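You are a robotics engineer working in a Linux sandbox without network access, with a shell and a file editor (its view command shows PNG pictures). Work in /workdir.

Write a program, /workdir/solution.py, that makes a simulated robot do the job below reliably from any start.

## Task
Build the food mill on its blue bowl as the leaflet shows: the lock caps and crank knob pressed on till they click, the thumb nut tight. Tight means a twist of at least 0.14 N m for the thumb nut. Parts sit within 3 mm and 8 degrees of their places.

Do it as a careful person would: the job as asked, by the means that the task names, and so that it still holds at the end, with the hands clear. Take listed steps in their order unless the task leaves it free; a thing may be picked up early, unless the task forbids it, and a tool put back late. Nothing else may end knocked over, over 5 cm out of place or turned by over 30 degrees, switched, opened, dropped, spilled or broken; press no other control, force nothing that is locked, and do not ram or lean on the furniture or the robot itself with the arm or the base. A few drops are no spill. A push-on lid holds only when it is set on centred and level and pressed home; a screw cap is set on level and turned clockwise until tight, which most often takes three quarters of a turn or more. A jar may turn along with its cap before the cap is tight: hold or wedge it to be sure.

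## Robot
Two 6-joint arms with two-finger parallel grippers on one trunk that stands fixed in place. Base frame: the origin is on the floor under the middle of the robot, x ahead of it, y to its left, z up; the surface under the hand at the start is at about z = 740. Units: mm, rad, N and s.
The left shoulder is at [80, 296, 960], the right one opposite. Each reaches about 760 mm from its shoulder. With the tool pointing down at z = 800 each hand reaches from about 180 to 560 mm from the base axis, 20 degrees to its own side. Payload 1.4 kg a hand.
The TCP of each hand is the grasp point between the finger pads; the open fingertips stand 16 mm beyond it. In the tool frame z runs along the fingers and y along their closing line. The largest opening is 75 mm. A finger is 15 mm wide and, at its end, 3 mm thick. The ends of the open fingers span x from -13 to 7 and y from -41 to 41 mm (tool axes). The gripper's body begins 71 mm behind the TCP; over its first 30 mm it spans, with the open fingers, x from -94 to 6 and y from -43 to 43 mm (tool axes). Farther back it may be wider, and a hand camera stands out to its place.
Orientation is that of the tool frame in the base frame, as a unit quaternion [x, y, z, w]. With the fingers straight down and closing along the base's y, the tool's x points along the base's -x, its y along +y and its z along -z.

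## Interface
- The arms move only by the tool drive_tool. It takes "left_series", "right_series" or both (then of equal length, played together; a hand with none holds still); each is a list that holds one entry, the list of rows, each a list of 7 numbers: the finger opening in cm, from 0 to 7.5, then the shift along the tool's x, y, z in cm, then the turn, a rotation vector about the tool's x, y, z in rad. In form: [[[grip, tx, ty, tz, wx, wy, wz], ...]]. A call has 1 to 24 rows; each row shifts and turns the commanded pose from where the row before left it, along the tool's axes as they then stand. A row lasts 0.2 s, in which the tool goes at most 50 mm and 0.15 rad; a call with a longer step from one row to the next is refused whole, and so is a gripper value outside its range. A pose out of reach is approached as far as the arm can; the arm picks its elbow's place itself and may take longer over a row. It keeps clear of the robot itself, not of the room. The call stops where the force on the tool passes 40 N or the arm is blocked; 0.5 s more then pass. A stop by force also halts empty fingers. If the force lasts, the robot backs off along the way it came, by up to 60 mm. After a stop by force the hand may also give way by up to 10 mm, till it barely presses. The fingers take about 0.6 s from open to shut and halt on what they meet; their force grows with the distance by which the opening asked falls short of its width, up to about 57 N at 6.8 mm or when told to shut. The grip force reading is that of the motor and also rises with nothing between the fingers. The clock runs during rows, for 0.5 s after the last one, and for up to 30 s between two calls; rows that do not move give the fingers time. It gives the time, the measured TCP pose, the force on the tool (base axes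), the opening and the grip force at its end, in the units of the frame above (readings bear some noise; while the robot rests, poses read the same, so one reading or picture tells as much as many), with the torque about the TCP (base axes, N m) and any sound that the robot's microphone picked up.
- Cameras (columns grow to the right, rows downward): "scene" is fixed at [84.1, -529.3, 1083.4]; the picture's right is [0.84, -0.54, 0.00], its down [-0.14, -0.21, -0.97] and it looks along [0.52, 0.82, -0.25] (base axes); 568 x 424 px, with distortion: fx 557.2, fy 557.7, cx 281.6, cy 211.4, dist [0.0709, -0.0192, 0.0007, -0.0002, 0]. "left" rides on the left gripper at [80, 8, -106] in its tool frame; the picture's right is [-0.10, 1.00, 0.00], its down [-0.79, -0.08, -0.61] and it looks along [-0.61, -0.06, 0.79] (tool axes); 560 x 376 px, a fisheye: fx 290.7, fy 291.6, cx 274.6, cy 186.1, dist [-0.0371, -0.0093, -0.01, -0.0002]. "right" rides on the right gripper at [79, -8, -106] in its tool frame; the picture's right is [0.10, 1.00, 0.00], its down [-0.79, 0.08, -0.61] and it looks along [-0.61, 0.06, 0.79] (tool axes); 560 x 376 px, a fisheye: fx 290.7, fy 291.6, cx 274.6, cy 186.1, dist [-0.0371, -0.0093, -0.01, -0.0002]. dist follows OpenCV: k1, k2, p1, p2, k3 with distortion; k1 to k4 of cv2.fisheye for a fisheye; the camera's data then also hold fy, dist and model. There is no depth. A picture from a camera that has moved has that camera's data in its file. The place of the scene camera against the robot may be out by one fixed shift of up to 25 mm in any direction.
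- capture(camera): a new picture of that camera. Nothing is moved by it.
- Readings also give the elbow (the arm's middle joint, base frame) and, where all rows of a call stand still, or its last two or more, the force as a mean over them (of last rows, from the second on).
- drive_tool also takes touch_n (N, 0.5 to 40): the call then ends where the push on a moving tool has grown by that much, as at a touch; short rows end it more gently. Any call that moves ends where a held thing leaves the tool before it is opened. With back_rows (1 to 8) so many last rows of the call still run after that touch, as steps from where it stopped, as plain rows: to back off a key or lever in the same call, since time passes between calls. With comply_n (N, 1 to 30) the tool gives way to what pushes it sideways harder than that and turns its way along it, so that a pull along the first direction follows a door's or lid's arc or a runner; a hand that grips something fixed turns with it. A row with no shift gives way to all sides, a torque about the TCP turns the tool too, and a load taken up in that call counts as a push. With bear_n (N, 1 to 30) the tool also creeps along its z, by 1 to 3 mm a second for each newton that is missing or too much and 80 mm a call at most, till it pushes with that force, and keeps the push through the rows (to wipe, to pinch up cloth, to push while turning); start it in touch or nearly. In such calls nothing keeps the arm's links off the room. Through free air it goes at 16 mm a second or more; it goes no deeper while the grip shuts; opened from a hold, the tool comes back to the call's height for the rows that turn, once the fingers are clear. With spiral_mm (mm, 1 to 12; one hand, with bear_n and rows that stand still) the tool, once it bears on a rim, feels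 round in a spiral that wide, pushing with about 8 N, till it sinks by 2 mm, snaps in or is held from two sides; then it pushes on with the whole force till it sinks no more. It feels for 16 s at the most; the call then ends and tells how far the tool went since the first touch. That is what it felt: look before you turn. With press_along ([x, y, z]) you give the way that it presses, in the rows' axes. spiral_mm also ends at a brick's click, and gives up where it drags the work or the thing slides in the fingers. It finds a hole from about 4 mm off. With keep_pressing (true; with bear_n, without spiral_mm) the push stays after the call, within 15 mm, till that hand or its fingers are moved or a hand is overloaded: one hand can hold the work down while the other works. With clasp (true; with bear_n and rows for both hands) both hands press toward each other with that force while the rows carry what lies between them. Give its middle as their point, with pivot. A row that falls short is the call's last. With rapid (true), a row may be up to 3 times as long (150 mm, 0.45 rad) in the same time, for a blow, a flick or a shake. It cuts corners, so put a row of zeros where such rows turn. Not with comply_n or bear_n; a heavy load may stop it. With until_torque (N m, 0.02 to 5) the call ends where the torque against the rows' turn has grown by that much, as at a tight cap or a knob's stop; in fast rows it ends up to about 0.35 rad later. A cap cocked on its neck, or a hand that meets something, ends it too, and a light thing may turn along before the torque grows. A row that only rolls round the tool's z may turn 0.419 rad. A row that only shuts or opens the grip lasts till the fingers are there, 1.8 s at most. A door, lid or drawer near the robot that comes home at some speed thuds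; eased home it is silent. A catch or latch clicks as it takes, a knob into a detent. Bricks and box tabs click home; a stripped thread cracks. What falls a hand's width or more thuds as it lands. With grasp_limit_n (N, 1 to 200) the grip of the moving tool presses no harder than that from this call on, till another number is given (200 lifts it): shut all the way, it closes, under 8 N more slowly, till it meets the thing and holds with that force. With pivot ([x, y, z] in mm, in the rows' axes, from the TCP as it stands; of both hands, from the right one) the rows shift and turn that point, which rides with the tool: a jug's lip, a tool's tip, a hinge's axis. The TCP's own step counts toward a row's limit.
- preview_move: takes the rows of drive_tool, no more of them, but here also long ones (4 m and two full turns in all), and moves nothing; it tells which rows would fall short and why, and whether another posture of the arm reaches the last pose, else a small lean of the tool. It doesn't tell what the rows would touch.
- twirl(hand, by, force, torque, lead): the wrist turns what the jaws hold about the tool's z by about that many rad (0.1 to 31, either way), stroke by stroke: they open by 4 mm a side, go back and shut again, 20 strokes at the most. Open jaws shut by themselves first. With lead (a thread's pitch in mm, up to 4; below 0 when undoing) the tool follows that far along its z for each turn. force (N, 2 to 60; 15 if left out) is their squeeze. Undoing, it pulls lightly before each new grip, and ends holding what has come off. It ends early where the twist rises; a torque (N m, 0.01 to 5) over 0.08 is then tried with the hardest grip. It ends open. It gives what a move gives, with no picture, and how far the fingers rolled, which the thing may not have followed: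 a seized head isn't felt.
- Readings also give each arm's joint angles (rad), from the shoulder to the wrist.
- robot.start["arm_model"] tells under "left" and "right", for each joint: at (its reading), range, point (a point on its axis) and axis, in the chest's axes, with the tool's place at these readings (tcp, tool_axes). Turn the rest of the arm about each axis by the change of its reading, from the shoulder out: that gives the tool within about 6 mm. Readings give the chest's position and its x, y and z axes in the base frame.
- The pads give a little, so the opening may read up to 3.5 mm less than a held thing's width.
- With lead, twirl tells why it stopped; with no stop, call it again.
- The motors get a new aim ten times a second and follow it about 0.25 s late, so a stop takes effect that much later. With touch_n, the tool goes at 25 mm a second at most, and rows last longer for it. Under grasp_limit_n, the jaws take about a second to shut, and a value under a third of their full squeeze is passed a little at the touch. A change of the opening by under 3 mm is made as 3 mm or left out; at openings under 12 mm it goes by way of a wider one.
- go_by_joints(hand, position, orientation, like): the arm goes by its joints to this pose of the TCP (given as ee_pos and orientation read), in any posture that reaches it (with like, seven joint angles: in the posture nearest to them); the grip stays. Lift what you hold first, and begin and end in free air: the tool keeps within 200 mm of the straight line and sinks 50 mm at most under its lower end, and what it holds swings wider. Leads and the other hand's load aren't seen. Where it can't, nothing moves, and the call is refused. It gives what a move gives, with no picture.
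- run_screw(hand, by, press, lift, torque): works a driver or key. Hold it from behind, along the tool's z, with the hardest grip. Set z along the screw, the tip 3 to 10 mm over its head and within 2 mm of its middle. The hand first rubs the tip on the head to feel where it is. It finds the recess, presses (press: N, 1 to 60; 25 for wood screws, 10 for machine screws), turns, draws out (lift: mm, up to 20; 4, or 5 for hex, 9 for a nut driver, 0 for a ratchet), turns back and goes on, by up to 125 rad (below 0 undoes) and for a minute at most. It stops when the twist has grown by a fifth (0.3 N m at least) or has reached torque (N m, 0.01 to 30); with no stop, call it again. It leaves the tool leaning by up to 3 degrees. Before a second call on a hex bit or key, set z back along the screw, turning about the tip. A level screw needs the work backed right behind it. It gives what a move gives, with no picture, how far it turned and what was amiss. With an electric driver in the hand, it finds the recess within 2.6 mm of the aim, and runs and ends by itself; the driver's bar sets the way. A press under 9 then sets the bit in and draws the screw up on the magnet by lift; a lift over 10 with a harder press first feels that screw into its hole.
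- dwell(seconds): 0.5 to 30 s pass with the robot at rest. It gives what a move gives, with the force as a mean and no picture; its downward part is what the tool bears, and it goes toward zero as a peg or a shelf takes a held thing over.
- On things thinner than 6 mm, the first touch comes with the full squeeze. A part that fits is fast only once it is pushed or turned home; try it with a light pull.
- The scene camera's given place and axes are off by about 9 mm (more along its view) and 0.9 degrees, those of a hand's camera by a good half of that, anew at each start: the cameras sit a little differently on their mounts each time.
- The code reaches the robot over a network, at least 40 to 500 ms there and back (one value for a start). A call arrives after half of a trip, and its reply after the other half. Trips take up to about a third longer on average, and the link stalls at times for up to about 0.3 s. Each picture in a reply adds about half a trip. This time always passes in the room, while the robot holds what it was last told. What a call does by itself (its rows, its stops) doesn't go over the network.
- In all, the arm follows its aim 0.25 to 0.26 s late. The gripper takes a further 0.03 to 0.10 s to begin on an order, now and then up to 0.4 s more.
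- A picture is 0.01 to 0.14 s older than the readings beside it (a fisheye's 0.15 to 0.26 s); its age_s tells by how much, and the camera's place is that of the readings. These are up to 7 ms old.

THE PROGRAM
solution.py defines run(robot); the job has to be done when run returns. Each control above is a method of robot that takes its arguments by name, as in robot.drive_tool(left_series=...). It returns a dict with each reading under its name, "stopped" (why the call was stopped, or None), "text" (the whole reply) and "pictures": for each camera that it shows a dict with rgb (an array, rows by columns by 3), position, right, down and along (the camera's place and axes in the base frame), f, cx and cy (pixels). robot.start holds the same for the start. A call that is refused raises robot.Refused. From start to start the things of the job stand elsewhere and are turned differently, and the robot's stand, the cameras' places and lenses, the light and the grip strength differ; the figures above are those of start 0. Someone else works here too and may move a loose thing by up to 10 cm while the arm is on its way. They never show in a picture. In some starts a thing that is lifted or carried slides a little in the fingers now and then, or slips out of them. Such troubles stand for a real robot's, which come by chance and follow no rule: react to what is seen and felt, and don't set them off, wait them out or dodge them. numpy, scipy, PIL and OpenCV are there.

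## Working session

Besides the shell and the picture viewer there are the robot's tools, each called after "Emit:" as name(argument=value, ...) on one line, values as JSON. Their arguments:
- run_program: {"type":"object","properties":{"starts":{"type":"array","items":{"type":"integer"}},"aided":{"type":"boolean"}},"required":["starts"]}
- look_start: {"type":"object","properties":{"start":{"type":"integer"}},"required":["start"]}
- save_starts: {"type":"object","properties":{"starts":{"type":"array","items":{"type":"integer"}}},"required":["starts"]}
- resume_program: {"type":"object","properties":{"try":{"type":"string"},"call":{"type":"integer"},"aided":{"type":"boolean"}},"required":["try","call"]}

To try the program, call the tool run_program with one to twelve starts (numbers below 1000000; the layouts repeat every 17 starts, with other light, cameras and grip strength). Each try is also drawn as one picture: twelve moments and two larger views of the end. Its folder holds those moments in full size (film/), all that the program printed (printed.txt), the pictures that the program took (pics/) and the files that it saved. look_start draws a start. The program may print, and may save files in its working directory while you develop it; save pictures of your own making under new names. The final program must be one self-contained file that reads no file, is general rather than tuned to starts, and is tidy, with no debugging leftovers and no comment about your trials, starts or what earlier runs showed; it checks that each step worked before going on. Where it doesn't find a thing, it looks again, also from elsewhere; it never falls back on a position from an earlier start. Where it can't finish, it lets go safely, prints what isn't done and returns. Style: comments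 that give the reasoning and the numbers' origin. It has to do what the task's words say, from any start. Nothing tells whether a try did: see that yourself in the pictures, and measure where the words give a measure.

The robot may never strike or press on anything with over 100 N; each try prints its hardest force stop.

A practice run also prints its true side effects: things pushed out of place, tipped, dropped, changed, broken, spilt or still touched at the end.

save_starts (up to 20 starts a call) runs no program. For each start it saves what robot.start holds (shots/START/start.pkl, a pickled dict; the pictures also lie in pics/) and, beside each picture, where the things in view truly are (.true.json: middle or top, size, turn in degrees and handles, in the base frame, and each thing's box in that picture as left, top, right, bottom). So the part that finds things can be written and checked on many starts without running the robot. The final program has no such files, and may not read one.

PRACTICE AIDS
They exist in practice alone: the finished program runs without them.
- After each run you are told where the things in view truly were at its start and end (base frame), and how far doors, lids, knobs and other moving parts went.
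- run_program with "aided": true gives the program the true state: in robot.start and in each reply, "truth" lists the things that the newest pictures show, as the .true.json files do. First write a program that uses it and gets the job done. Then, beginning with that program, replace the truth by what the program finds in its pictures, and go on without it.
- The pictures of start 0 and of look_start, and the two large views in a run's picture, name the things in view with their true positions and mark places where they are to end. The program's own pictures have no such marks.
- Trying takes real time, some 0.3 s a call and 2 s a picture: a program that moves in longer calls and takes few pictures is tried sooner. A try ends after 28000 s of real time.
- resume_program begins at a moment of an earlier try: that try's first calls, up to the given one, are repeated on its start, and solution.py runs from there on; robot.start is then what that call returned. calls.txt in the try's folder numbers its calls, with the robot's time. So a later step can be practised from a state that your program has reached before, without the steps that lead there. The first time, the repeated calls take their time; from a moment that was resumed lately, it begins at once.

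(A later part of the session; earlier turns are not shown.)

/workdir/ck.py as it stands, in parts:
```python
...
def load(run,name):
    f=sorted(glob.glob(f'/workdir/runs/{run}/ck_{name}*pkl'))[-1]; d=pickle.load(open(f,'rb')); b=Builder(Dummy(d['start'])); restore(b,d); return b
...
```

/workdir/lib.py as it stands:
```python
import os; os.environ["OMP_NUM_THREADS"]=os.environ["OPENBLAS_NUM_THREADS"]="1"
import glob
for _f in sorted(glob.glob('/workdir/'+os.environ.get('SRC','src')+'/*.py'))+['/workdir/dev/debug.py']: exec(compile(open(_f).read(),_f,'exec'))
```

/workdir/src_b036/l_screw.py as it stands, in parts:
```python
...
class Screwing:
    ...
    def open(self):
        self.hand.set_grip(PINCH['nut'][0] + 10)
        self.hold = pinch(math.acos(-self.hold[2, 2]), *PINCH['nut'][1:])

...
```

```bash
cd /workdir; ls runs | tail -15; cat show.sh; grep -n -i -E "cap|heard|pressed|PRESS" runs/067_start213/trace.txt | cut -c1-220 | head -60
```

```text
064_start210
064_start211
066_start211
067_start212
067_start213
067_start214
067_start215
067_start216
067_start217
067_start218
067_start219
067_start220
067_start221
067_start222
067_start223
#!/bin/bash
# condensed trace
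grep -vE "  look|hover miss|seen at|CHECKPOINT" /workdir/runs/$1/trace.txt | sed -E 's/hopper est.*true/hop/; s/true z//' | cut -c1-${2:-170}
46:[119]   look l hop:0.88 bow:0.75 rot:0.90 kno:0.89 col:0.00! cap:0.00! dis:0.86
69:[163]   look l hop:0.89 bri:0.96 bow:0.70 kno:0.00! nut:0.58 cap:0.94 rot:0.79
98:[227]   look r bow:0.83 hop:0.88 cap:0.00! spr:0.76
123:[284]   look l hop:1.00! cra:0.55! kno:0.94 cap:0.95 col:0.83
148:[342]   look r cap:0.94 bri:0.92
158:[372]   look l hop:0.91 bow:0.82 kno:0.00! nut:0.85 cap:0.91 bri:0.94
178:[419] == cap
180:[422]   look r bow:0.86 hop:0.88! bri:0.00! cap:0.96
181:[423]  pick left pitch 28 cap est [ 397.  -130.2  748.3] y2 t0.0 z740.1 true [ 394 -130  748] y-56 t0 z740
182:[428]   look l cap:0.87
183:[430]   look l cap:0.83
184:[436]   look l cap:0.76
186:[438]   look l bow:0.00! bri:0.87 hop:0.93 cap:0.84
187:[441]   look r bow:0.96 bri:0.93 hop:0.78 cap:0.74
188:[443]   look l bow:0.00! bri:0.86 hop:0.93 cap:0.78
189:[445]   look r bow:0.93! bri:0.94 hop:0.78 cap:0.68
192:[453]   look l bow:0.00! bri:0.86 hop:0.93 cap:0.68
193:[455]   look r bow:0.93! bri:0.93 hop:0.77 cap:0.84
195:[461]  lower cap -> 1.6 at [ 3.  -2.2 -0.5] F [ 0.3  -0.63  6.08]
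196:[466]  pressed False [[-0.94, -1.5, 14.29], [-0.33, -2.19, 19.59], [0.01, -4.19, 23.81], [-1.12, -0.07, 3.09]]
197:[471]   look l bow:0.00! bri:0.78 hop:0.95 cap:0.80
198:[473]   look r bow:0.94! bri:0.94 hop:0.76 cap:0.94
199:[473]  left cap est [528.8  12.1 874.2] y29 t0.2 z866.0 true [525  12 875] y-35 t0 z866 | hopper est [492.7  76.3 830.1] y119 t0.1 z784.0 true [490  76 830] y-61 t0 z784
200:[473]  PRESS TOP
201:[476]   look l bow:0.00! hop:0.93 bri:0.77 cap:0.73
202:[478]   look l bow:0.00! hop:0.97 bri:0.76 cap:0.83
203:[482]   !! ['heard: snap']
204:[485]  pressed True [[-0.33, 0.57, 0.11], [-4.09, 2.74, -0.55], [1.1, -0.42, 1.11], [-2.67, 2.07, -0.56]]
205:[486] == cap
207:[488]   look l bow:0.87 hop:0.94 bri:0.00! cra:0.80 kno:0.90 cap:0.87
208:[488]  pick left pitch 22 cap est [340.2 244.6 748.2] y-2 t0.0 z740.0 true [338 244 748] y1 t0 z740
209:[492]   look l bow:0.84 hop:0.84! bri:0.00! cra:0.78 cap:0.83
210:[495]   look l bow:0.80! hop:0.00! bri:0.00! cra:0.77 cap:0.78
211:[502]   look l bow:0.77 hop:0.81! bri:0.00! cra:0.79 cap:0.78
213:[504]   look l bow:0.75 bri:0.86 hop:0.84 cap:0.80
214:[507]   look r bow:0.00! bri:0.89 hop:0.86 cap:0.90
215:[509]   look l bow:0.72 bri:0.81 hop:0.87 cap:0.69
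216:[511]   look r bow:0.00! bri:0.92 hop:0.88 cap:1.00
219:[519]   look l bow:0.73 bri:0.82 hop:0.88 cap:0.65
220:[520]   look r bow:0.00! bri:0.91 hop:0.89 cap:1.00
223:[524]   look l bow:0.79 bri:0.83 hop:0.88 cap:0.69
224:[526]   look r bow:0.00! bri:0.91 hop:0.88 cap:0.89
226:[532]  lower cap -> 1.7 at [ 0.1 -0.3 -0.7] F [-2.15  1.66  8.58]
227:[533]   !! ['heard: snap']
228:[534]  pressed True [[0.13, 0.28, 2.28], [-2.15, 1.66, 8.58], [-2.96, 2.07, 9.02], [-2.98, 0.96, 2.22]]
229:[538]   look l bow:0.75 bri:0.81 hop:0.88 cap:0.79
230:[540]   look r bow:0.00! bri:0.90 hop:0.89 cap:0.87
231:[540]  left cap est [457.2 140.7 873.2] y-16 t0.1 z865.0 true [454 139 873] y-13 t0 z865 | hopper est [492.5  76.5 830. ] y119 t0.1 z783.9 true [490  76 830] y-61 t0 z784
378:[1035]   !! ['heard: snap']
379:[1036]  pressed True [[1.43, -1.45, 6.56], [0.88, -2.41, 8.85], [1.69, -2.47, 12.15], [1.52, -0.39, 3.17]]
```

```bash
cd /workdir; cat src/k_build.py
```

```text
# ----------------------------------------------------------------------------------------------
# Building the mill, in the leaflet's order.
# ----------------------------------------------------------------------------------------------

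# For each part: what carries it, the height of its foot over that one's, how far above that
# seat it first meets the mill, and how high over the seat it is brought in.
SEATS = {'hopper': ('bowl', 44, 10, 45), 'disc': ('hopper', 3, 10, 90), 'rotor': ('disc', 3, 26, 85),
         'spring': ('rotor', 34, 65, 85), 'collar': ('rotor', 54, 45, 65), 'bridge': ('hopper', 71, 34, 55),
         'cap': ('hopper', 81, 11, 35), 'crank': ('rotor', 77.5, 21, 45), 'nut': ('rotor', 95.5, 4, 35),
         'knob': ('crank', 6, 19.5, 40)}
CLICKING = ('cap', 'knob')          # they stand 2 mm proud until they click, at 8 to 19 N
HEX = 60 * DEG                      # the crank sits on a hexagon of the shaft
ATTEMPTS = 6                        # for each part
TROUBLES = (Setback, ValueError)    # numpy raises the latter where a picture gives a degenerate fit


class Builder:
    def __init__(self, robot):
        self.cell = Cell(robot)
        self.finder = Finder(self.cell)
        self.porter = Porter(self.cell, self.finder)
        self.belief, self.hand = self.cell.belief, self.cell.left
        self.done = [self.cell.part('bowl')]
        self.shaken = False         # whether a setback may have moved the mill

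    def carrier(self, part):
        return self.cell.part(SEATS[part.name][0])

    def goal(self, part):
        return self.carrier(part).pose @ part.seat

    def seats(self, part):
        """The poses that the part may take, in the frame of what carries it."""
        carrier, height = self.carrier(part).pose, SEATS[part.name][1]
        ahead = self.hand.heading_to(carrier[:3, 3]) - yaw_of(carrier)
        if part.name == 'hopper':
            # With the ears toward the left arm, the fingers later close across the bridge.
            return [frame(rot_z(ahead + a * DEG), height * UP) for a in (0, 15, -15)]
        if part.name == 'cap':
            # The far post first: the camera hangs low over the near one meanwhile.
            first = [p.seat[0, 3] for p in self.done if p.name == 'cap']
            return [shift(-first[0] if first else math.copysign(POST_X, math.cos(ahead)), 0, height)]
        if part.name == 'crank':
            return [frame(rot_z(k * HEX), height * UP) for k in range(6)]
        return [shift(PIN_X * (part.name == 'knob'), 0, height)]

    # ---- keeping track of the mill

    def disturb(self, mm):
        """Admits that a touch may have shifted the mill, and moved what is loose in it."""
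        steady = self.cell.part('bridge') in self.done
        play = {'bowl': ((1, 1, 0), 0), 'hopper': ((0.1, 0.1, 0), (0, 0, 1)), 'disc': ((0.4, 0.4, 0), 0),
                'rotor': (0, (0, 0, 3)) if steady else ((0.5, 0.5, 0), (0.4, 0.4, 3)), 'crank': (0, (0, 0, 3))}
        for part in self.done:
            if part.name in play:
                self.belief.loosen(part, mm * spreads(*play[part.name]))

    def expect_mill(self, *views):
        if not any(fit.good for view in views for part, fit in view.fits.items() if part in self.done):
            raise Setback('the mill is not where it was seen')

    def views_of_mill(self, height, distance):
        """Pictures of the mill from above, from one side after the other."""
        self.cell.park(self.cell.right)
        for pitch, aside in ((5, 0), (25, 25), (20, -25), (20, 50), (20, -50)):
            point = apply(self.cell.part('bowl').pose, height * UP)
            self.cell.go_see(self.hand, point, distance, pitch * DEG, aside * DEG)
            yield self.cell.look(self.hand)

    def find_mill(self):
        """Makes sure where the mill stands and which way its ears point: a knock changes both."""
        cell = self.cell
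        bowl, hopper, bridge = map(cell.part, ('bowl', 'hopper', 'bridge'))
        if hopper not in self.done:
            return self.porter.locate(bowl)
        views, mark = [], bridge if bridge in self.done else hopper
        for view in self.views_of_mill(100, 300):
            views.append(view)
            before = self.belief.snapshot()
            for mm in (2, 8, 25):
                self.belief.loosen(bowl, spreads((mm, mm, 0), 0))
                if cell.measure(view, [hopper], 0.5)[hopper].good:
                    break
                self.belief.restore(before)
            if len(views) > 1 and self.finder.find_turn(mark, views, hopper, math.pi):
                return
        raise Setback('the mill can\'t be made out')

    def find_crank(self):
        """Looks from above how the crank and the rotor stand; gives the angle between their hexagons."""
        rotor, crank = self.cell.part('rotor'), self.cell.part('crank')
        self.disturb(0.7)
        seat = frame(rot_z(round(yaw_of(crank.local) / HEX) * HEX), SEATS['crank'][1] * UP)
        self.belief.put(crank, rotor, rotor.pose @ seat, spreads(0.5, (1, 1.5, 4)))
        # Once the knob is on, it hides much of the crank, and is itself the plainer mark;
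        # the crank's own edges then make the turn exact.
        mark = next((part for part in self.cell.parts if part.parent is crank), crank)
        views = []
        for view in self.views_of_mill(110, 220):
            views.append(view)
            if len(views) > 2 and self.finder.find_turn(mark, views, rotor):
                break
        else:
            raise Setback('the crank is not seen on the mill')
        if mark is not crank:
            for view in views:
                self.cell.measure(view, [crank])
        # The rotor's blades lie deep in the hopper and show faintly, so their fit is begun
        # from several turns within the hexagon's play.
        before, tries = self.belief.snapshot(), []
        for turn in np.arange(-12, 13, 6) * DEG:
            self.belief.spin(rotor, turn)
            self.belief.spin(crank, -turn)
            tries.append((sum(self.cell.measure(view, [rotor])[rotor].match for view in views), self.belief.snapshot()))
            self.belief.restore(before)
        self.belief.restore(max(tries, key=lambda each: each[0])[1])
        return wrap(yaw_of(crank.local), HEX)

    # ---- putting a part on

    def bring(self, part):
        """Brings the part over its seat, with the other camera watching."""
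        cell, porter, hand, carrier = self.cell, self.porter, self.hand, self.carrier(part)
        meets, rise = SEATS[part.name][2:]
        planned_on = carrier.pose       # the pictures taken meanwhile shift this estimate
        hold, goal = porter.approach(part, [planned_on @ seat for seat in self.seats(part)], rise)
        part.seat = inv(planned_on) @ goal
        porter.pick(hand, part, hold, 35 if part.parent is None else rise)
        cell.travel(hand, porter.tool_for(hand, raised(self.goal(part), rise)))
        self.disturb(0.5)
        self.expect_mill(porter.check_load(hand, [carrier]))
        hand.bound_for = [porter.tool_for(hand, raised(self.goal(part), z)) for z in (0, rise / 2)]
        watched = apply(self.goal(part), max(meets, rise - 30) * UP)
        cell.go_see(cell.right, watched, 270 if part.name == 'hopper' else 230, 62 * DEG)
        hand.bound_for = []
        cell.look(cell.right, [carrier, part])

    def look_twice(self, part):
        """Each camera is unsure along its own line of sight; the two cross at about 60 degrees."""
        carrier, bridge = self.carrier(part), self.cell.part('bridge')
        view = self.porter.check_load(self.hand, [carrier])
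        # A touch on a post turns the hopper, which only the bridge seen from above shows.
        if part.name == 'cap' and bridge in view.fits and not view.fits[bridge].good:
            self.finder.find_turn(bridge, [view], carrier, math.pi)
        self.expect_mill(view, self.cell.look(self.cell.right, [carrier, part]))

    def insert(self, part):
        """Lowers the part until it rests on its seat. The bores have about 0.5 mm of play; where
        one catches, the hand feels for it, and failing that lifts the part and measures again."""
        porter, hand = self.porter, self.hand
        level = SEATS[part.name][2] + 3
        # The soft arm tells a height to about 2 mm.
        seated = 6.5 if part.name in CLICKING else 2.5 if part.name == 'nut' else 4.5
        for tries in range(6):
            # Far out, the arm overshoots such a move by up to 11 mm.
            hand.line(porter.tool_for(hand, raised(self.goal(part), level + 7)), 6)
            for looks in range(4):
                self.look_twice(part)
                goal = self.goal(part)
                if looks and norm((part.pose - goal)[:2, 3]) < 0.45:
                    break
                porter.hover(hand, raised(goal, level), 0.4)
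            height = porter.lower(hand, goal)
            if height > seated and (tries or part.name not in ('hopper', 'disc', 'bridge')):
                height = porter.feel(hand, goal)
                self.disturb(1.0)
                # A post gives way by 4 mm at most, and a cap beside it is 12 mm off.
                if part.name == 'cap' and norm((part.pose - goal)[:2, 3]) > 7:
                    raise Setback('the cap has slid down beside its post')
                if height < seated and part.name != 'nut':
                    porter.hover(hand, raised(goal, max(height, 1.0)), 1.0)
            if height < seated and part.name == 'nut':
                height = self.check_nut(part)
            if height < -5 and not self.cell.clicked:
                raise Setback(f'the {part.name} has passed beside its seat')
            if height < seated or self.cell.clicked:
                return
            level, hand.aim = height + 3, hand.state.q
            self.disturb(0.5)
        raise Setback(f'the {part.name} catches {height:.0f} mm over its seat')

    def check_nut(self, nut):
        """Gives the held nut's height over its seat as seen. It slips only 4 mm over the shaft's tip
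        before the thread begins, and let go on the tip, it would fall into the hopper."""
        self.cell.admit_surprise(self.hand, nut, 3)
        self.look_twice(nut)
        return (nut.pose - self.goal(nut))[2, 3]

    def press(self, part, T, point, most):
        """From the tool's pose T, pushes harder and harder with a point of the tool, until the part
        clicks or bears 'most'. The push leans toward the bowl's foot, so that it can't tip the mill."""
        hand = self.hand
        inward = (self.cell.part('bowl').pose - self.goal(part))[:3, 3] * (1, 1, 0)
        direction = unit(unit(inward) * (norm(inward) - 42) / 125 - UP)
        q = hand.straight(T)[-1]
        for asked in range(12, 61, 6):      # about 0.6 of it arrives
            if self.cell.clicked or hand.force[2] > most:
                break
            hand.drive([hand.pushing(q, asked * direction, point)], 3)
            if hand.halted:
                return
        # T may lie a little high, and going back there would pull a clicked part off again.
        hand.drive([hand.state.q if self.cell.clicked else q], 2)

    def press_top(self, part):
        """Presses with the shut fingertips. Unlike a held part, a free one can't jam askew."""
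        cell, hand = self.cell, self.hand
        cell.park(cell.right)
        hold = self.porter.plan(hand, part, [part.pose], 45)[1]
        if hold is None:
            raise Setback(f'there is no way to reach the {part.name}')
        R, corner = hold.at(part.pose)[:3, :3], np.array([FINGER_FRONT - 1.5, 0, 16])

        def touching(height):
            return frame(R, apply(part.pose, (part.shape.height + height) * UP) - R @ corner)

        cell.travel(hand, touching(30), 60)
        for height in (17, 13):
            if not cell.look(hand, [part]).fits[part].good:
                raise Setback(f'the {part.name} is not seen on the mill')
            hand.line(touching(height), 6)
        # The fingers shut well above the part: if they slip over its edge, that sounds like its click.
        hand.set_grip(0, grasp_limit_n=15)
        hand.line(touching(6), 3)
        hand.settle(touching(4), corner, 1.0)
        self.press(part, touching(0), corner, 29)
        hand.lift(40)
        if not cell.clicked:
            raise Setback(f'the {part.name} does not click')

    def check_seat(self, part):
        """Looks whether the part sits. Sideways its bore holds it; its height and lean may be amiss."""
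        cell, carrier = self.cell, self.carrier(part)
        if cell.dropped:
            raise Setback(f'the {part.name} was heard to fall')
        # A free crank droops by about 8 degrees until the nut is on.
        droop = 5 if part.name == 'crank' else 0
        # The spring's outline also fits one coil, or 7 mm, higher or lower.
        highest = 8 if part.name == 'spring' else 4.5 if part.name in ('crank', *CLICKING) else 2.5
        self.disturb(0.7)
        self.belief.loosen(part, spreads(1.5, (1.5, 1.5 + droop, 1.5)))
        self.belief.assume(carrier, part, part.seat, spreads((0.6, 0.6, FREE), FREE))
        seen, height, lean = False, FREE, FREE
        for hand, pitch in ((cell.left, None), (cell.right, None), (cell.left, 5), (cell.left, 30)):
            if pitch is not None:
                if seen and abs(height) < highest and lean < 5 + 2 * droop:
                    break
                self.belief.loosen(part, spreads((0, 0, 2), (2, 2, 0)))
                cell.go_see(hand, part.middle, 200, pitch * DEG)
            seen |= cell.look(hand, [carrier, part]).fits[part].good
            off = inv(part.seat) @ part.local
            height, lean = off[2, 3], tilt_of(off) / DEG
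        if not seen:
            raise Setback(f'the {part.name} is not seen on the mill')
        if abs(height) > highest or lean > 5 + 2 * droop:
            # Nothing can sit too low: then it is the bare seat that has passed for the part.
            part.astray = height < -highest
            raise Setback(f'the {part.name} sits {height:.1f} mm high and leans by {lean:.0f} degrees')
        self.belief.assume(carrier, part, part.seat, spreads((0.5, 0.5, 0.3), (0.3, FREE if droop else 0.3, FREE)))

    def present_crank(self):
        """The knob comes with the hand nearly level, whose camera would meet the mill if the
        crank's pin stood on the far side. So the shaft is turned on by its nut."""
        crank = self.cell.part('crank')
        for _ in range(3):
            off = wrap(yaw_of(crank.pose) - self.hand.heading_to(crank.pose[:3, 3]) - math.pi)
            if abs(off) < 85 * DEG:
                return
            Screwing(self, self.cell.part('nut')).turn_on((off - 45 * DEG) % (2 * math.pi))
            self.find_crank()

    def centre_crank(self, knob):
        """The hexagon has 12 degrees of play to either side, and the nut drags the crank to the
        end of it. So the crank is pushed back to the middle by its knob. The fingers stay loose:
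        a load along the knob would cock the crank, and the shaft would turn along."""
        porter, hand, rotor = self.porter, self.hand, self.cell.part('rotor')
        for _ in range(4):
            askew = self.find_crank()
            if abs(askew) < 3.5 * DEG:
                return
            way, obstacles = unit(cross(UP, knob.middle - rotor.middle)), self.cell.obstacles(knob)
            holds = [hold.turned(turn) for hold in holds_for('knob', knob.pose) for turn in ROUND]
            squares = [abs(hold.at(knob.pose)[:3, 1] @ way) for hold in holds]
            costs = [hold.cost + 4 / square + porter.strain(hand, hold, knob.pose, obstacles, 20, 45)
                     if square > 0.5 else FREE for hold, square in zip(holds, squares)]
            if min(costs) == FREE:
                raise Setback('there is no way to hold the knob')
            best = np.argmin(costs)
            porter.close_on(hand, knob, holds[best], 15)
            hand.set_grip(hand.state.opening + 4)
            # The finger first crosses a gap of about 2 mm.
            hand.line(turning(rotor.middle, -askew - math.copysign(2 / PIN_X / squares[best], askew)) @ hand.pose, 1)
            hand.set_grip(hand.state.opening + 10)
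            hand.lift(45)
        raise Setback(f'the crank stays {askew / DEG:.0f} degrees askew on the shaft')

    def stays(self, part):
        """Whether an earlier attempt has left the part on so far that pulling it off might lift the mill."""
        if part.parent is not self.carrier(part) or part.name not in ('nut', *CLICKING):
            return False
        if part.astray or not self.cell.clicked:
            aside = 6 if part.name == 'cap' else 0.5        # a cap may stand on the bridge beside its post
            self.belief.loosen(part, spreads((aside, aside, 2), 0))
            self.porter.locate(part)
        if part.parent is None:
            self.cell.clicked = False
            return False
        off = (part.local - part.seat)[:3, 3]
        return self.cell.clicked or part.name == 'nut' or off[2] < 4.5 and norm(off[:2]) < 6

    def mount(self, part):
        """Puts the part on, going on from wherever an earlier attempt has left it."""
        if self.shaken or part.name in ('hopper', 'bridge'):
            self.find_mill()
        if part.name == 'knob' or part.name == 'nut' and self.shaken:
            self.find_crank()
        part.astray |= self.shaken and (part.parent is None or self.cell.dropped)
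        self.shaken = self.cell.dropped = False
        if not self.stays(part):
            if part.name == 'knob':
                self.present_crank()
            self.bring(part)
            self.insert(part)
            if part.name in CLICKING:
                self.press(part, self.porter.tool_for(self.hand, self.goal(part)), PADS[:3, 3], 20)
            if part.name != 'nut':
                self.porter.let_go(self.hand, self.carrier(part), 16 if part.name == 'hopper' else 10,
                                   (70 if part.name == 'disc' else 45) * UP)
        if part.name == 'nut':
            return Screwing(self, part).run()
        self.check_seat(part)
        if part.name in CLICKING and not self.cell.clicked:
            self.press_top(part)
        if part.name == 'knob':
            self.centre_crank(part)

    # ---- setbacks

    def withdraw(self, hand, blind):
        """Takes off any push, lifts the hand clear, and puts back on the table what it holds."""
        hand.bound_for = []
        hand.drive([hand.state.q], 1)
        part = hand.load
        if part is not None and (hand.emptied() or self.cell.clicked):
            hand.load = None
            if part.seat is not None and norm((part.pose - self.goal(part))[:2, 3]) < 6:
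                self.belief.put(part, self.carrier(part), self.goal(part), spreads(2, 3))
            else:
                self.finder.lay(part, landed(part.name, part.pose), 20, 20)
        if hand.load is None:
            hand.set_grip(min(hand.state.opening + 12, 75))
        elif self.porter.undo_pick(hand):
            return
        # What is held may still be on the shaft, 65 mm down it at most.
        hand.lift(np.clip(1010 - hand.pose[2, 3], 0, 90))
        if hand.load is not None:
            self.porter.put_back(hand, blind)

    def recover(self):
        """Frees both hands; gives whether they are empty."""
        self.shaken = True
        for hand in self.cell.hands:
            for tries in range(4):
                try:
                    self.withdraw(hand, blind=tries > 0)
                    break
                except TROUBLES as setback:
                    print(f'While clearing the {hand.side} hand: {setback}.')
        return all(hand.load is None for hand in self.cell.hands)

    def persist(self, step, *arguments):
        """Tries a step until it works; gives whether it did."""
        for _ in range(ATTEMPTS):
            try:
                step(*arguments)
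                return True
            except TROUBLES as setback:
                print(f'Setback: {setback}.')
                if not self.recover():
                    break
        return False

    def clear_hands(self):
        for hand in self.cell.hands:
            self.cell.park(hand)

    def build(self):
        if self.persist(self.finder.survey):
            for part in self.cell.parts[1:]:
                self.cell.clicked = False
                if not self.persist(self.mount, part):
                    break
                self.done.append(part)
        self.persist(self.clear_hands)
        missing = [part.name for part in self.cell.parts if part not in self.done]
        print('Not put on: ' + ', '.join(missing) + '.' if missing else 'The food mill is built.')
```

```bash
cd /workdir; cp -r src src_a068; for s in 217 220; do echo == $s; ./show.sh 067_start$s 230 | sed -n '/== cap/,/== crank/p'; done; grep -h "PRESS TOP" -c runs/06[37]_start*/trace.txt | tr '\n' ' '; cat ck.py
```

```text
== 217
[583] == cap
[587]  pick left pitch 40 cap est [370.2 288.6 748.3] y-1 t0.0 z740.1 true [366 293 748] y57 t0 z740
[604]  picked left open 15.6 slid [-0.2 -0.1  0.7 -0.4  0.2 -0. ]
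[610]   SURPRISE r cap
[654]  lower cap -> 1.9 at [1.1 0.2 0.6] F [-1.1  -0.12  3.23]
[659]  pressed False [[1.36, -0.74, 14.56], [1.1, -0.96, 17.81], [1.77, -1.34, 21.62], [0.49, -0.62, 4.44]]
[666]  left cap est [619.8  95.6 874.3] y-16 t0.2 z866.1 true [616 103 875] y40 t0 z866 | hop [553 140 830] y-31 t0 z784
[666]  PRESS TOP
[677]   !! ['heard: snap']
[680]  pressed True [[-1.68, 0.64, -0.58], [-4.61, 1.63, -0.55], [2.5, -0.13, 3.67], [1.33, -0.13, 4.63]]
[681] == cap
[684]  pick left pitch 22 cap est [388.7  67.9 748.2] y-1 t0.1 z740.0 true [386  73 748] y105 t0 z740
[698]  picked left open 15.6 slid [ 0.  -0.1 -0.7  1.3  1.7 -0. ]
[725]   !! ['heard: snap']
[725]  lower cap -> 2.1 at [-0.2 -0.3 -0.9] F [-0.7   0.24  8.99]
[726]  pressed True [[-0.31, 0.13, 1.2], [-0.4, 0.28, 1.11], [-0.7, 0.24, 8.99], [-0.7, -0.52, 6.77]]
[733]  left cap est [494.6 171.6 873.4] y14 t0.1 z865.2 true [491 177 873] y118 t0 z865 | hop [554 140 830] y-30 t0 z784
[733] == crank
== 220
[447] == cap
[451]  pick left pitch 28 cap est [307.8  -9.4 748.2] y-0 t0.1 z740.0 true [311  -3 748] y-27 t0 z740
[467]  picked left open 15.5 slid [ 0.6 -0.7  0.6  0.2  0.3 -0. ]
[514]  lower cap -> 0.7 at [ 2.   0.1 -1.2] F [-1.8  -0.19  5.43]
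[519]  pressed False [[0.75, -0.74, 16.46], [-0.33, -1.06, 18.7], [1.53, -2.01, 22.99], [-3.39, 0.99, 0.68]]
[526]  left cap est [577.2 150.7 873.8] y32 t0.3 z865.6 true [579 156 875] y4 t0 z866 | hop [515 190 830] y-28 t0 z784
[526]  PRESS TOP
[538]   !! ['heard: snap']
[540]  pressed True [[3.47, -0.66, 2.87], [-3.13, 1.05, -0.53], [-3.96, 1.64, -0.48], [-3.75, 1.48, -0.57]]
[541] == cap
[544]  pick left pitch 22 cap est [357.3  58.4 748.2] y1 t0.0 z740.0 true [360  64 748] y-82 t0 z740
[559]  picked left open 16.0 slid [ 0.6 -0.7 -0.   0.5  0.7 -0. ]
[600]  lower cap -> 1.6 at [ 0.   0.3 -0.1] F [-2.33  0.46  6.28]
[601]   !! ['heard: snap']
[602]  pressed True [[0.24, -0.29, 0.69], [-2.33, 0.46, 6.28], [-3.75, 1.46, 11.54], [-0.96, -0.02, 10.43]]
[608]  left cap est [447.7 219.4 873.4] y32 t0.1 z865.2 true [450 224 873] y-50 t0 z865 | hop [515 190 830] y-28 t0 z784
[608] == crank
0 0 0 0 0 0 0 0 0 0 0 0 0 1 0 0 0 1 0 0 1 0 0 0 from lib import *
exec(compile(open('/workdir/dev/debug2.py').read(),'debug2','exec'),globals())
class Dummy:
    class Refused(Exception): pass
    def __init__(s,start): s.start=start
    def preview_move(s,**k): return dict(text='every row')
def load(run,name):
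    f=sorted(glob.glob(f'/workdir/runs/{run}/ck_{name}*pkl'))[-1]; d=pickle.load(open(f,'rb')); b=Builder(Dummy(d['start'])); restore(b,d); return b
def goals(b,part): c=b.cell.part(SEATS[part.name][0]); return [c.pose@s for s in b.seats(part)]
_logs={}
def views_of(b,run,a,z):
    """the last picture of each stand between two log entries"""
    if run not in _logs: _logs.clear(); _logs[run]=pickle.load(open(f'/workdir/runs/{run}/log.pkl','rb'))['log']
    L=_logs[run]; c=b.cell; V=[]; keep=b.belief.snapshot()
    for i in range(max(0,a-30),z):
        n,k,r=L[i]
        if n!='capture':
            for h in c.hands: h.take_in(r)
        elif i>=a and (i+1==z or L[i+1][0]!='capture'):
            c.robot.capture=lambda **kw:r; v=getattr(c,k['camera']).photograph(); v.truth=r.get('truth'); V.append(v)
    b.belief.restore(keep)
    return V
def crop(v,point,mm=25,size=140,fit=None,gamma=.6):
    x=apply(inv(v.hand.camera.pose_at(v.states)),point); u,w=v.pixel(x); s=int(mm/norm(x)*v.focal[0])
    im=cv2.getRectSubPix(v.rgb[:,:,::-1].copy(),(2*s,2*s),(float(u),float(w)))
    im=cv2.resize(np.uint8(255*(im/255)**gamma),(size,size),interpolation=cv2.INTER_CUBIC)
    if fit is not None and len(fit.X):
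        for p in v.pixel(apply(fit.pose,fit.X)): cv2.circle(im,tuple(np.int32((((p-(u,w))+s)*size/2/s-.5)*8)),5,(0,255,0),-1,cv2.LINE_AA,3)
    return im
```

```bash
cd /workdir; cat > an.py <<'E'
import pickle,sys,numpy as np
run=sys.argv[1]; t0=float(sys.argv[2]); t1=float(sys.argv[3])
log=pickle.load(open(f'runs/{run}/log.pkl','rb'))['log']
for i,(n,k,r) in enumerate(log):
    if not isinstance(r,dict): continue
    c=r.get('clock')
    if c is None or not t0<=c<=t1: continue
    tr=r.get('truth') or []
    caps=[]
    try:
        for t in (tr if isinstance(tr,list) else tr.get('things',[])):
            if 'cap' in t['name'] or 'bridge' in t['name']: caps.append((t['name'][-8:],t.get('middle')))
    except Exception as e: caps=str(e)
    h=[l for l in r.get('text','').split('\n') if 'heard' in l]
    print(i,n,round(c,1),np.round(r.get('left_ee_pos',[0]),1),np.round(r.get('left_wrist_force',[0]),1),r.get('left_opening'),h,r.get('stopped'),caps if n=='capture' else '')
E
python3 an.py 067_start213 470 490
```

```text
293 drive_tool 471.1 [260.8 164.4 798. ] [ 0.3 -0.3 -1.5] 20.9 [] None 
295 drive_tool 476.7 [487.2  69.2 940.2] [-3.4  1.1 -1. ] 20.9 [] None 
297 drive_tool 482.4 [487.5  68.7 940.3] [-3.4  1.9 -1. ] 20.9 [] None 
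300 drive_tool 484.7 [483.7  72.7 925.9] [0.5 0.7 2.1] 20.9 [] None 
304 drive_tool 487.2 [484.6  71.7 914.8] [-1.7  1.8  0. ] 20.9 [] None 
305 drive_tool 488.5 [484.   70.6 914.7] [-1.9  1.7  0.4] 20.9 [] None 
306 drive_tool 489.7 [484.7  70.2 915.7] [-3.   1.8 -0.9] 20.9 [] None 
```

```bash
cd /workdir; cat > an.py <<'E'
import pickle,sys,numpy as np
run=sys.argv[1]
log=pickle.load(open(f'runs/{run}/log.pkl','rb'))['log']
j=[i for i,(n,k,r) in enumerate(log) if isinstance(r,dict) and 'snap' in r.get('text','')]
print(j)
j=j[int(sys.argv[2])]
for i in range(j-int(sys.argv[3]),j+4):
    n,k,r=log[i]
    if not isinstance(r,dict): continue
    tr=r.get('truth') or []
    if n=='capture':
        print(i,n,k,[(t['name'],t.get('middle')) for t in tr if 'cap' in t['name']]); continue
    kk={a:b for a,b in k.items() if 'series' not in a}
    s=k.get('left_series')
    print(i,n,round(r.get('clock',0),1),np.round(r.get('left_ee_pos',[0]),1),np.round(r.get('left_wrist_force',[0]),1),r.get('left_opening'),r.get('left_grip_force'),kk,[round(x[0],2) for x in s[0]][:3] if s else 'R',[l for l in r.get('text','').split('\n') if 'snap' in l],r.get('stopped'))
E
python3 an.py 067_start213 0 14;python3 an.py 067_start220 0 7; python3 an.py 067_start217 0 7; grep -l "PRESS TOP" runs/*/trace.txt | tr '\n' ' '
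```

```text
[481, 532, 1034]
467 drive_tool 718.4 [516.1   4.8 896.1] [-3.2  1.6 -0.8] 25.9 0.1 {} [2.58] [] None
468 drive_tool 720.1 [515.3   5.4 936.8] [-0.1  0.6 -1.6] 25.9 0.1 {} [2.58, 2.58, 2.58] [] None
469 capture {'camera': 'left'} [('lock cap', None), ('lock cap', None)]
470 capture {'camera': 'left'} [('lock cap', None), ('lock cap', None)]
471 capture {'camera': 'right'} [('lock cap', None), ('lock cap', None)]
472 capture {'camera': 'right'} [('lock cap', None), ('lock cap', None)]
473 drive_tool 725.5 [515.4   4.8 938.2] [-0.1 -1.1 -0.2] 25.9 0.0 {} R [] None
474 drive_tool 729.2 [521.4  -0.  939.3] [-4.2  3.6 -1.6] 59.8 0.0 {} [6.0, 6.0, 6.0] [] None
475 capture {'camera': 'left'} [('lock cap', None), ('lock cap', None)]
476 drive_tool 731.2 [516.5   3.  920.7] [ 0.7 -1.3  0.5] 59.8 0.0 {} [6.0, 6.0, 6.0] [] None
477 capture {'camera': 'left'} [('lock cap', None), ('lock cap', None)]
478 drive_tool 732.7 [5.200e+02 7.000e-01 9.208e+02] [-3.2  1.9 -0.8] 59.8 0.2 {} [6.0, 6.0, 6.0] [] None
479 drive_tool 737.4 [522.4  -1.  922. ] [-0.5  0.3 -0.1] 0.4 0.1 {'grasp_limit_n': 15} [0.0] [] None
480 drive_tool 738.2 [522.5  -1.  921.9] [0.3 0.2 0.7] 0.4 0.1 {} [0.0] [] None
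481 drive_tool 739.9 [5.181e+02 9.000e-01 9.120e+02] [-2.4  1.8 -1.3] 0.4 0.1 {} [0.0, 0.0, 0.0] ['heard: snap'] None
482 drive_tool 741.1 [ 5.210e+02 -8.000e-01  9.144e+02] [-3.5  3.5 -0.8] 0.4 0.0 {} [0.0, 0.0, 0.0] [] None
483 drive_tool 742.4 [ 5.192e+02 -8.000e-01  9.123e+02] [ 1.8 -0.6  0.6] 0.4 0.0 {} [0.0, 0.0, 0.0] [] None
484 drive_tool 743.6 [519.7  -1.3 912.7] [-4.   3.1 -1.5] 0.4 0.0 {} [0.0, 0.0, 0.0] [] None
[537, 600, 1123]
530 drive_tool 679.2 [577.3 153.7 920.7] [1.3 0.3 0.3] 59.5 0.1 {} [6.0, 6.0, 6.0] [] None
531 capture {'camera': 'left'} [('lock cap', None), ('lock cap', None)]
532 capture {'camera': 'left'} [('lock cap', None), ('lock cap', None)]
533 drive_tool 681.1 [579.9 153.4 917.8] [-2.2  0.4  1.3] 59.5 0.1 {} [6.0, 6.0, 6.0] [] None
534 drive_tool 685.4 [583.3 152.5 917.5] [-4.   0.4 -0.9] 0.0 0.1 {'grasp_limit_n': 15} [0.0] [] None
535 drive_tool 686.3 [583.4 152.5 917.5] [-2.7  0.8 -0.6] 0.0 0.1 {} [0.0] [] None
536 drive_tool 688.0 [578.2 153.2 908.5] [ 3.2 -0.8  2.3] 0.0 0.1 {} [0.0, 0.0, 0.0] [] None
537 drive_tool 689.3 [579.1 151.5 909.8] [-3.9  1.1 -0.6] 0.0 0.1 {} [0.0, 0.0, 0.0] ['heard: snap'] None
538 drive_tool 690.6 [580.  151.2 910.3] [-4.4  0.8 -0.4] 0.0 0.1 {} [0.0, 0.0, 0.0] [] None
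539 drive_tool 692.0 [580.1 151.1 910.3] [-3.9  1.3 -2.3] 0.0 0.0 {} [0.0, 0.0, 0.0] [] None
540 drive_tool 693.9 [582.4 150.2 951.6] [-4.3  2.1 -1.7] 0.0 0.2 {} [0.0, 0.0, 0.0] [] None
[676, 724, 1208]
669 drive_tool 987.9 [610.6 106.4 911.8] [-0.8 -1.   0.9] 59.7 0.1 {} [6.0, 6.0, 6.0] [] None
670 capture {'camera': 'left'} [('lock cap', None), ('lock cap', None)]
671 capture {'camera': 'left'} [('lock cap', None), ('lock cap', None)]
672 drive_tool 990.3 [613.1 105.  906.9] [ 2.1 -1.   0.2] 59.7 0.1 {} [6.0, 6.0, 6.0] [] None
673 drive_tool 994.7 [615.  104.5 906.9] [-2.7 -0.2 -0.4] 0.0 0.0 {'grasp_limit_n': 15} [0.0] [] None
674 drive_tool 995.7 [615.  104.5 907. ] [-1.9  0.5 -1. ] 0.0 0.0 {} [0.0] [] None
675 drive_tool 997.3 [611.7 105.9 900.6] [ 2.8 -1.3  2.2] 0.0 0.1 {} [0.0, 0.0, 0.0] [] None
676 drive_tool 998.7 [611.6 105.4 900.7] [-1.7 -0.1 -0.7] 0.0 0.0 {} [0.0, 0.0, 0.0] ['heard: snap'] None
677 drive_tool 1000.1 [615.7 102.  904.3] [-4.4  1.1 -1. ] 0.0 0.0 {} [0.0, 0.0, 0.0] [] None
678 drive_tool 1001.5 [613.  102.5 899.8] [ 2.5 -0.1  3.2] 0.0 0.0 {} [0.0, 0.0, 0.0] [] None
679 drive_tool 1002.9 [613.9 102.4 899.1] [ 1.4 -0.1  4.2] 0.0 0.0 {} [0.0, 0.0, 0.0] [] None
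runs/048_start124/trace.txt runs/048_start128/trace.txt runs/058_start133/trace.txt runs/058_start137/trace.txt runs/059_start152/trace.txt runs/060_start156/trace.txt runs/060_start161/trace.txt runs/061_start167/trace.txt runs/062_start178/trace.txt runs/062_start187/trace.txt runs/062_start188/trace.txt runs/067_start213/trace.txt runs/067_start217/trace.txt runs/067_start220/trace.txt 
```

```bash
cd /workdir; cat src/g_hand.py; grep -n -B8 -A22 "snap" src/h_cell.py
```

```text
# ----------------------------------------------------------------------------------------------
# Moving. Poses given to a hand are true poses; it works out the readings that belong to them.
# ----------------------------------------------------------------------------------------------

class Setback(Exception):
    """A step didn't go as planned; the text says what was seen or felt."""


class Reading:
    def __init__(self, read, q, opening):
        self.read, self.q, self.opening = read, q, opening


def camera_pose(picture):
    u, _, vt = np.linalg.svd(np.array([picture['right'], picture['down'], picture['along']]).T)
    return frame(u @ vt, picture['position'])


def aimed(heading, pitch):
    """The tool pointing down, then leaned forward by pitch and turned to the heading. The
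    fingers close across the heading, and the camera is behind them."""
    return rot_z(heading) @ rot_y(-pitch) @ np.diag([-1.0, 1.0, -1.0])


class Hand(Tool):
    ROW_MM, ROW_RAD = 36.0, 0.12    # safely under a row's limits of 50 mm and 0.15 rad
    # At rest in free air, friction keeps each joint within about this much of its aim.
    LAG = np.array([0.3, 0.7, 0.8, 1.0, 0.9, 1.0]) * DEG

    # N m per rad of each joint, measured by pushing on the table.
    STIFFNESS = np.array([220, 450, 300, 25, 20, 15])
    MOUNT = spreads((3.2, 3.2, 6.0), 0.4)       # the camera is off by "a good half" of 9 mm and 0.9 degrees
    SAG = 0.3                       # mm per N that the readings sink while the tool itself bears
    GIRTH = 44.0                    # the links stand out this far from their axes
    STRETCHED = 0.65                # with the elbow straighter than this, the arm shakes
    # The robot drops a command that leads the tool by about 120 mm or 26 degrees.
    LEAD = np.array([100.0, 21 * DEG])

    def __init__(self, cell, side):
        start = cell.robot.start
        super().__init__(cell.belief, Chain(start['arm_model'][side], np.array(start['chest position'])))
        self.cell, self.side = cell, side
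        self.load, self.hold, self.held_width = None, None, 0.0
        self.halted, self.bound_for = None, []
        self.take_in(start)
        self.aim, self.grip = self.state.q, self.state.opening
        self.given_mount = inv(self.state.read) @ camera_pose(start['pictures'][side])
        self.camera = Thing(cell.belief, 'camera', None, self.MOUNT, self, self.given_mount)

    def take_in(self, reply):
        key = self.side + '_'
        if key + 'ee_pos' in reply:
            self.set_reading(frame(quaternion_matrix(reply[key + 'orientation']), reply[key + 'ee_pos']),
                             np.array(reply[key + 'joint angles'])[JOINTS], reply[key + 'opening'])
            self.force = np.array(reply.get(key + 'mean force', reply[key + 'wrist_force']))
            self.torque = np.array(reply[key + 'torque'])

    def set_reading(self, read, near, opening):
        q = self.chain.solve(read, near)
        self.state = Reading(read, near if q is None else q, opening)
        self.carry_slack(self.state.q)

    def heading_to(self, point):
        return math.atan2(point[1] - self.chain.foot[1], point[0] - self.chain.foot[0])

    def reach(self, T, near=None, margin=1.0):
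        """Joint readings for the pose, if they keep the joints off their limits, the elbow bent
        and the arm off the wall. Plans ask for the whole margin, so that corrections have some left."""
        q = self.joints_for(T, near)
        if self.chain.room(q) < 3 * DEG * margin or q[2] < self.STRETCHED + 0.2 * margin:
            return None
        return q if self.chain.forward(q)[1][2:, 1].max() < self.cell.wall - self.GIRTH - 8 * margin else None

    def divide(self, q0, q1):
        """Postures from q0 (left out) to q1 that lie at most a row apart."""
        n = 1
        while True:
            path = [q0 + (q1 - q0) * (i / n) for i in range(n + 1)]
            poses = [self.chain.pose(q) for q in path]
            steps = np.array([twist_of(inv(a) @ b) for a, b in zip(poses, poses[1:])])
            longest = max(norm(steps[:, :3]).max() / self.ROW_MM, norm(steps[:, 3:]).max() / self.ROW_RAD)
            if longest <= 1:
                return path[1:]
            n = max(n + 1, math.ceil(n * longest))

    def series(self, path):
        grip = float(np.clip(self.grip, 0, 75)) / 10
        poses = [self.chain.pose(q) for q in [self.aim, *path]]
        return {self.side + '_series': [[[grip] + (twist_of(inv(a) @ b) * (0.1, 0.1, 0.1, 1, 1, 1)).round(6).tolist()
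                                         for a, b in zip(poses, poses[1:])]]}

    def allowed(self, path):
        """Whether the robot finds the path clear of its own stand and other arm."""
        some = path[::-math.ceil(len(path) / 24)][::-1]
        return 'every row' in self.cell.call('preview_move', **self.series(some))['text']

    def clear_of_robot(self, poses, mm):
        """Whether the robot allows the poses, and the last one even so many mm nearer to the arm's foot."""
        inward = mm * unit((self.chain.foot - poses[-1][:3, 3]) * (1, 1, 0))
        path = [self.joints_for(T) for T in (*poses, shift(*inward) @ poses[-1])]
        return self.allowed([q for q in path if q is not None])

    def drive(self, path, wait=0, **options):
        """Moves the aim through the postures, then stands for 'wait' rows, in which the
        joints creep closer to it. A stop leaves the aim where the arm is."""
        path = list(path)
        path = [q for a, b in zip([self.aim] + path, path) for q in self.divide(a, b)]
        path += [path[-1] if path else self.aim] * wait
        for chunk in np.array_split(np.array(path), math.ceil(len(path) / 24)):
            reply = self.cell.call('drive_tool', **self.series(chunk), **options)
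            self.aim = chunk[-1]
            self.halted = reply['stopped'] or ', '.join(s for s in ('out of reach', 'leant on') if s in reply['text'])
            if self.halted:
                self.aim = self.state.q
                break

    def follow(self, path, wait=2):
        """A move through free air, which nothing should stop."""
        self.drive(path, wait)
        if self.halted:
            raise Setback(f'the {self.side} arm was stopped: {self.halted}')
        if wait > 1 and not self.bears():
            self.aim = self.state.q + np.clip(self.aim - self.state.q, -self.LAG, self.LAG)

    def bears(self):
        """Whether the tool rests on something. At rest in free air, the upward force reads under 2 N."""
        return self.force[2] > 4.5

    def straight(self, T, step=FREE):
        """Postures along the straight line to T, the last one at T."""
        q = self.state.q
        T0 = self.pose_for(q)
        turn, way = turn_of(T0[:3, :3].T @ T[:3, :3]), T[:3, 3] - T0[:3, 3]
        n = max(1, math.ceil(max(norm(way) / step, norm(turn) / (0.8 * self.ROW_RAD))))
        path = []
        for i in range(1, n + 1):
            q = self.reach(frame(T0[:3, :3] @ rot(turn * i / n), T0[:3, 3] + way * i / n), q, 0.1)
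            if q is None:
                raise Setback(f'a pose is out of the {self.side} arm\'s reach')
            path.append(q)
        return path

    def arc(self, pose_at, a0, a1, step=6 * DEG):
        """Postures for the poses that a function gives from one angle (left out) to another."""
        q, path = self.state.q, []
        for a in np.linspace(a0, a1, 1 + max(1, math.ceil(abs(a1 - a0) / step)))[1:]:
            q = self.reach(pose_at(a), q, 0.1)
            if q is None:
                raise Setback(f'a turn is out of the {self.side} arm\'s reach')
            path.append(q)
        return path

    def keeping_lag(self, path):
        """The aims for a short path: joints that go on keep their lead, so nothing jumps."""
        return [q + self.aim - self.state.q for q in path]

    def line(self, T, step=20.0, wait=2):
        self.follow(self.keeping_lag(self.straight(T, step)), wait)

    def lift(self, mm):
        """Raises the tool off the work. Where the arm's reach ends, it leans outward or rises less."""
        hinge = cross(unit((self.pose[:3, 3] - self.chain.foot) * (1, 1, 0)), UP)
        for share, lean in ((1, 0), (0.75, 0), (1, 10), (0.75, 20), (0.4, 0), (0.4, 20)):
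            T = frame(rot(hinge * lean * DEG) @ self.pose[:3, :3], self.pose[:3, 3] + share * mm * UP)
            try:
                path = self.straight(T, 12)
            except Setback:
                continue
            return self.follow(self.keeping_lag(path))

    def miss(self, T, point=(0, 0, 0)):
        """How far a point of the tool's frame is from where the pose T would have it."""
        return apply(T, point) - apply(self.pose, point)

    def settle(self, T, point=(0, 0, 0), within=0.7, tries=6):
        """Corrects for friction until the point is there. A joint that breaks loose overshoots,
        so only part of the error is asked for each time."""
        for _ in range(tries):
            if self.bears():
                # Corrections would only build up and fling the tool when it slips, so it comes off first.
                T = raised(T, max(0, self.SAG * self.force[2] - self.miss(T, point)[2]))
                self.follow(self.straight(T))
                continue
            miss = self.miss(T, point)
            askew = norm(turn_of(T[:3, :3] @ self.pose[:3, :3].T))
            if norm(miss[:2]) < within and abs(miss[2]) < 1.5 * within and askew < 1.0 * DEG:
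                return True
            # The wrist's joints stick the most, so they are left alone while they are near enough.
            step = self.straight(T if askew > 1.0 * DEG else shift(*miss) @ self.pose)[-1] - self.state.q
            if abs(step[0]) > 0.03 * DEG:
                step[0] += np.sign(step[0]) * max(0, self.PLAY[0] + np.sign(step[0]) * self.errors[24])
            self.follow([self.aim + 0.7 * step])
        return False

    def pushing(self, q, force, point=(0, 0, 10)):
        """The aim with which the soft joints, held at q, exert a force at a point of the tool."""
        T, points, axes = self.chain.forward(q)
        lead = (np.cross((apply(T, point) - points) / 1000, force) * axes).sum(1) / self.STIFFNESS
        sizes = norm(twist_of(inv(T) @ self.chain.pose(q + lead)).reshape(2, 3))
        return q + lead / max(1.0, *sizes / self.LEAD)

    def set_grip(self, opening, **options):
        """Works the fingers, and lets them come to rest."""
        self.grip = opening
        self.drive([], 1, **options)
        self.drive([], 1)

    def emptied(self):
        return self.state.opening < 0.5 * self.held_width

    def photograph(self):
        """A picture is older than its readings, so it counts only if the arm has stood still."""
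        for _ in range(3):
            before = self.state.read
            picture = self.cell.call('capture', camera=self.side)['pictures'][self.side]
            # The camera's place is given with more digits than the tool's.
            self.set_reading(camera_pose(picture) @ inv(self.given_mount), self.state.q, self.state.opening)
            if norm(self.state.read[:3, 3] - before[:3, 3]) < 0.4:
                break
        return View(picture, self, {hand: hand.state for hand in self.cell.hands})


20-
21-    def call(self, control, **arguments):
22-        try:
23-            reply = getattr(self.robot, control)(**arguments)
24-        except self.robot.Refused as refusal:
25-            raise Setback(f'the robot refused a call: {refusal}') from refusal
26-        for hand in self.hands:
27-            hand.take_in(reply)
28:        for sound in re.findall('snap|click|pop|thud', str(reply.get('heard'))):
29-            if sound == 'thud':
30-                self.dropped = True
31-            else:
32-                self.clicked = sound != 'pop'       # that is the catch letting go again
33-        return reply
34-
35-    def other(self, hand):
36-        return self.right if hand is self.left else self.left
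37-
38-    def part(self, name):
39-        return next(p for p in self.parts if p.name == name)
40-
41-    def on_table(self, X, margin):
42-        wall = self.wall if self.wall > NEAREST_WALL else FREE
43-        return (X[..., 0] > self.front + margin) & (X[..., 1] < wall - margin)
44-
45-    # ---- measuring
46-
47-    def screens(self, view, but=()):
48-        """All shapes that may hide something, in the camera's frame."""
49-        into = inv(view.hand.camera.pose_at(view.states))
50-        found = [(p.shape, into @ p.pose_at(view.states)) for p in self.parts if p.known and p not in but]
```

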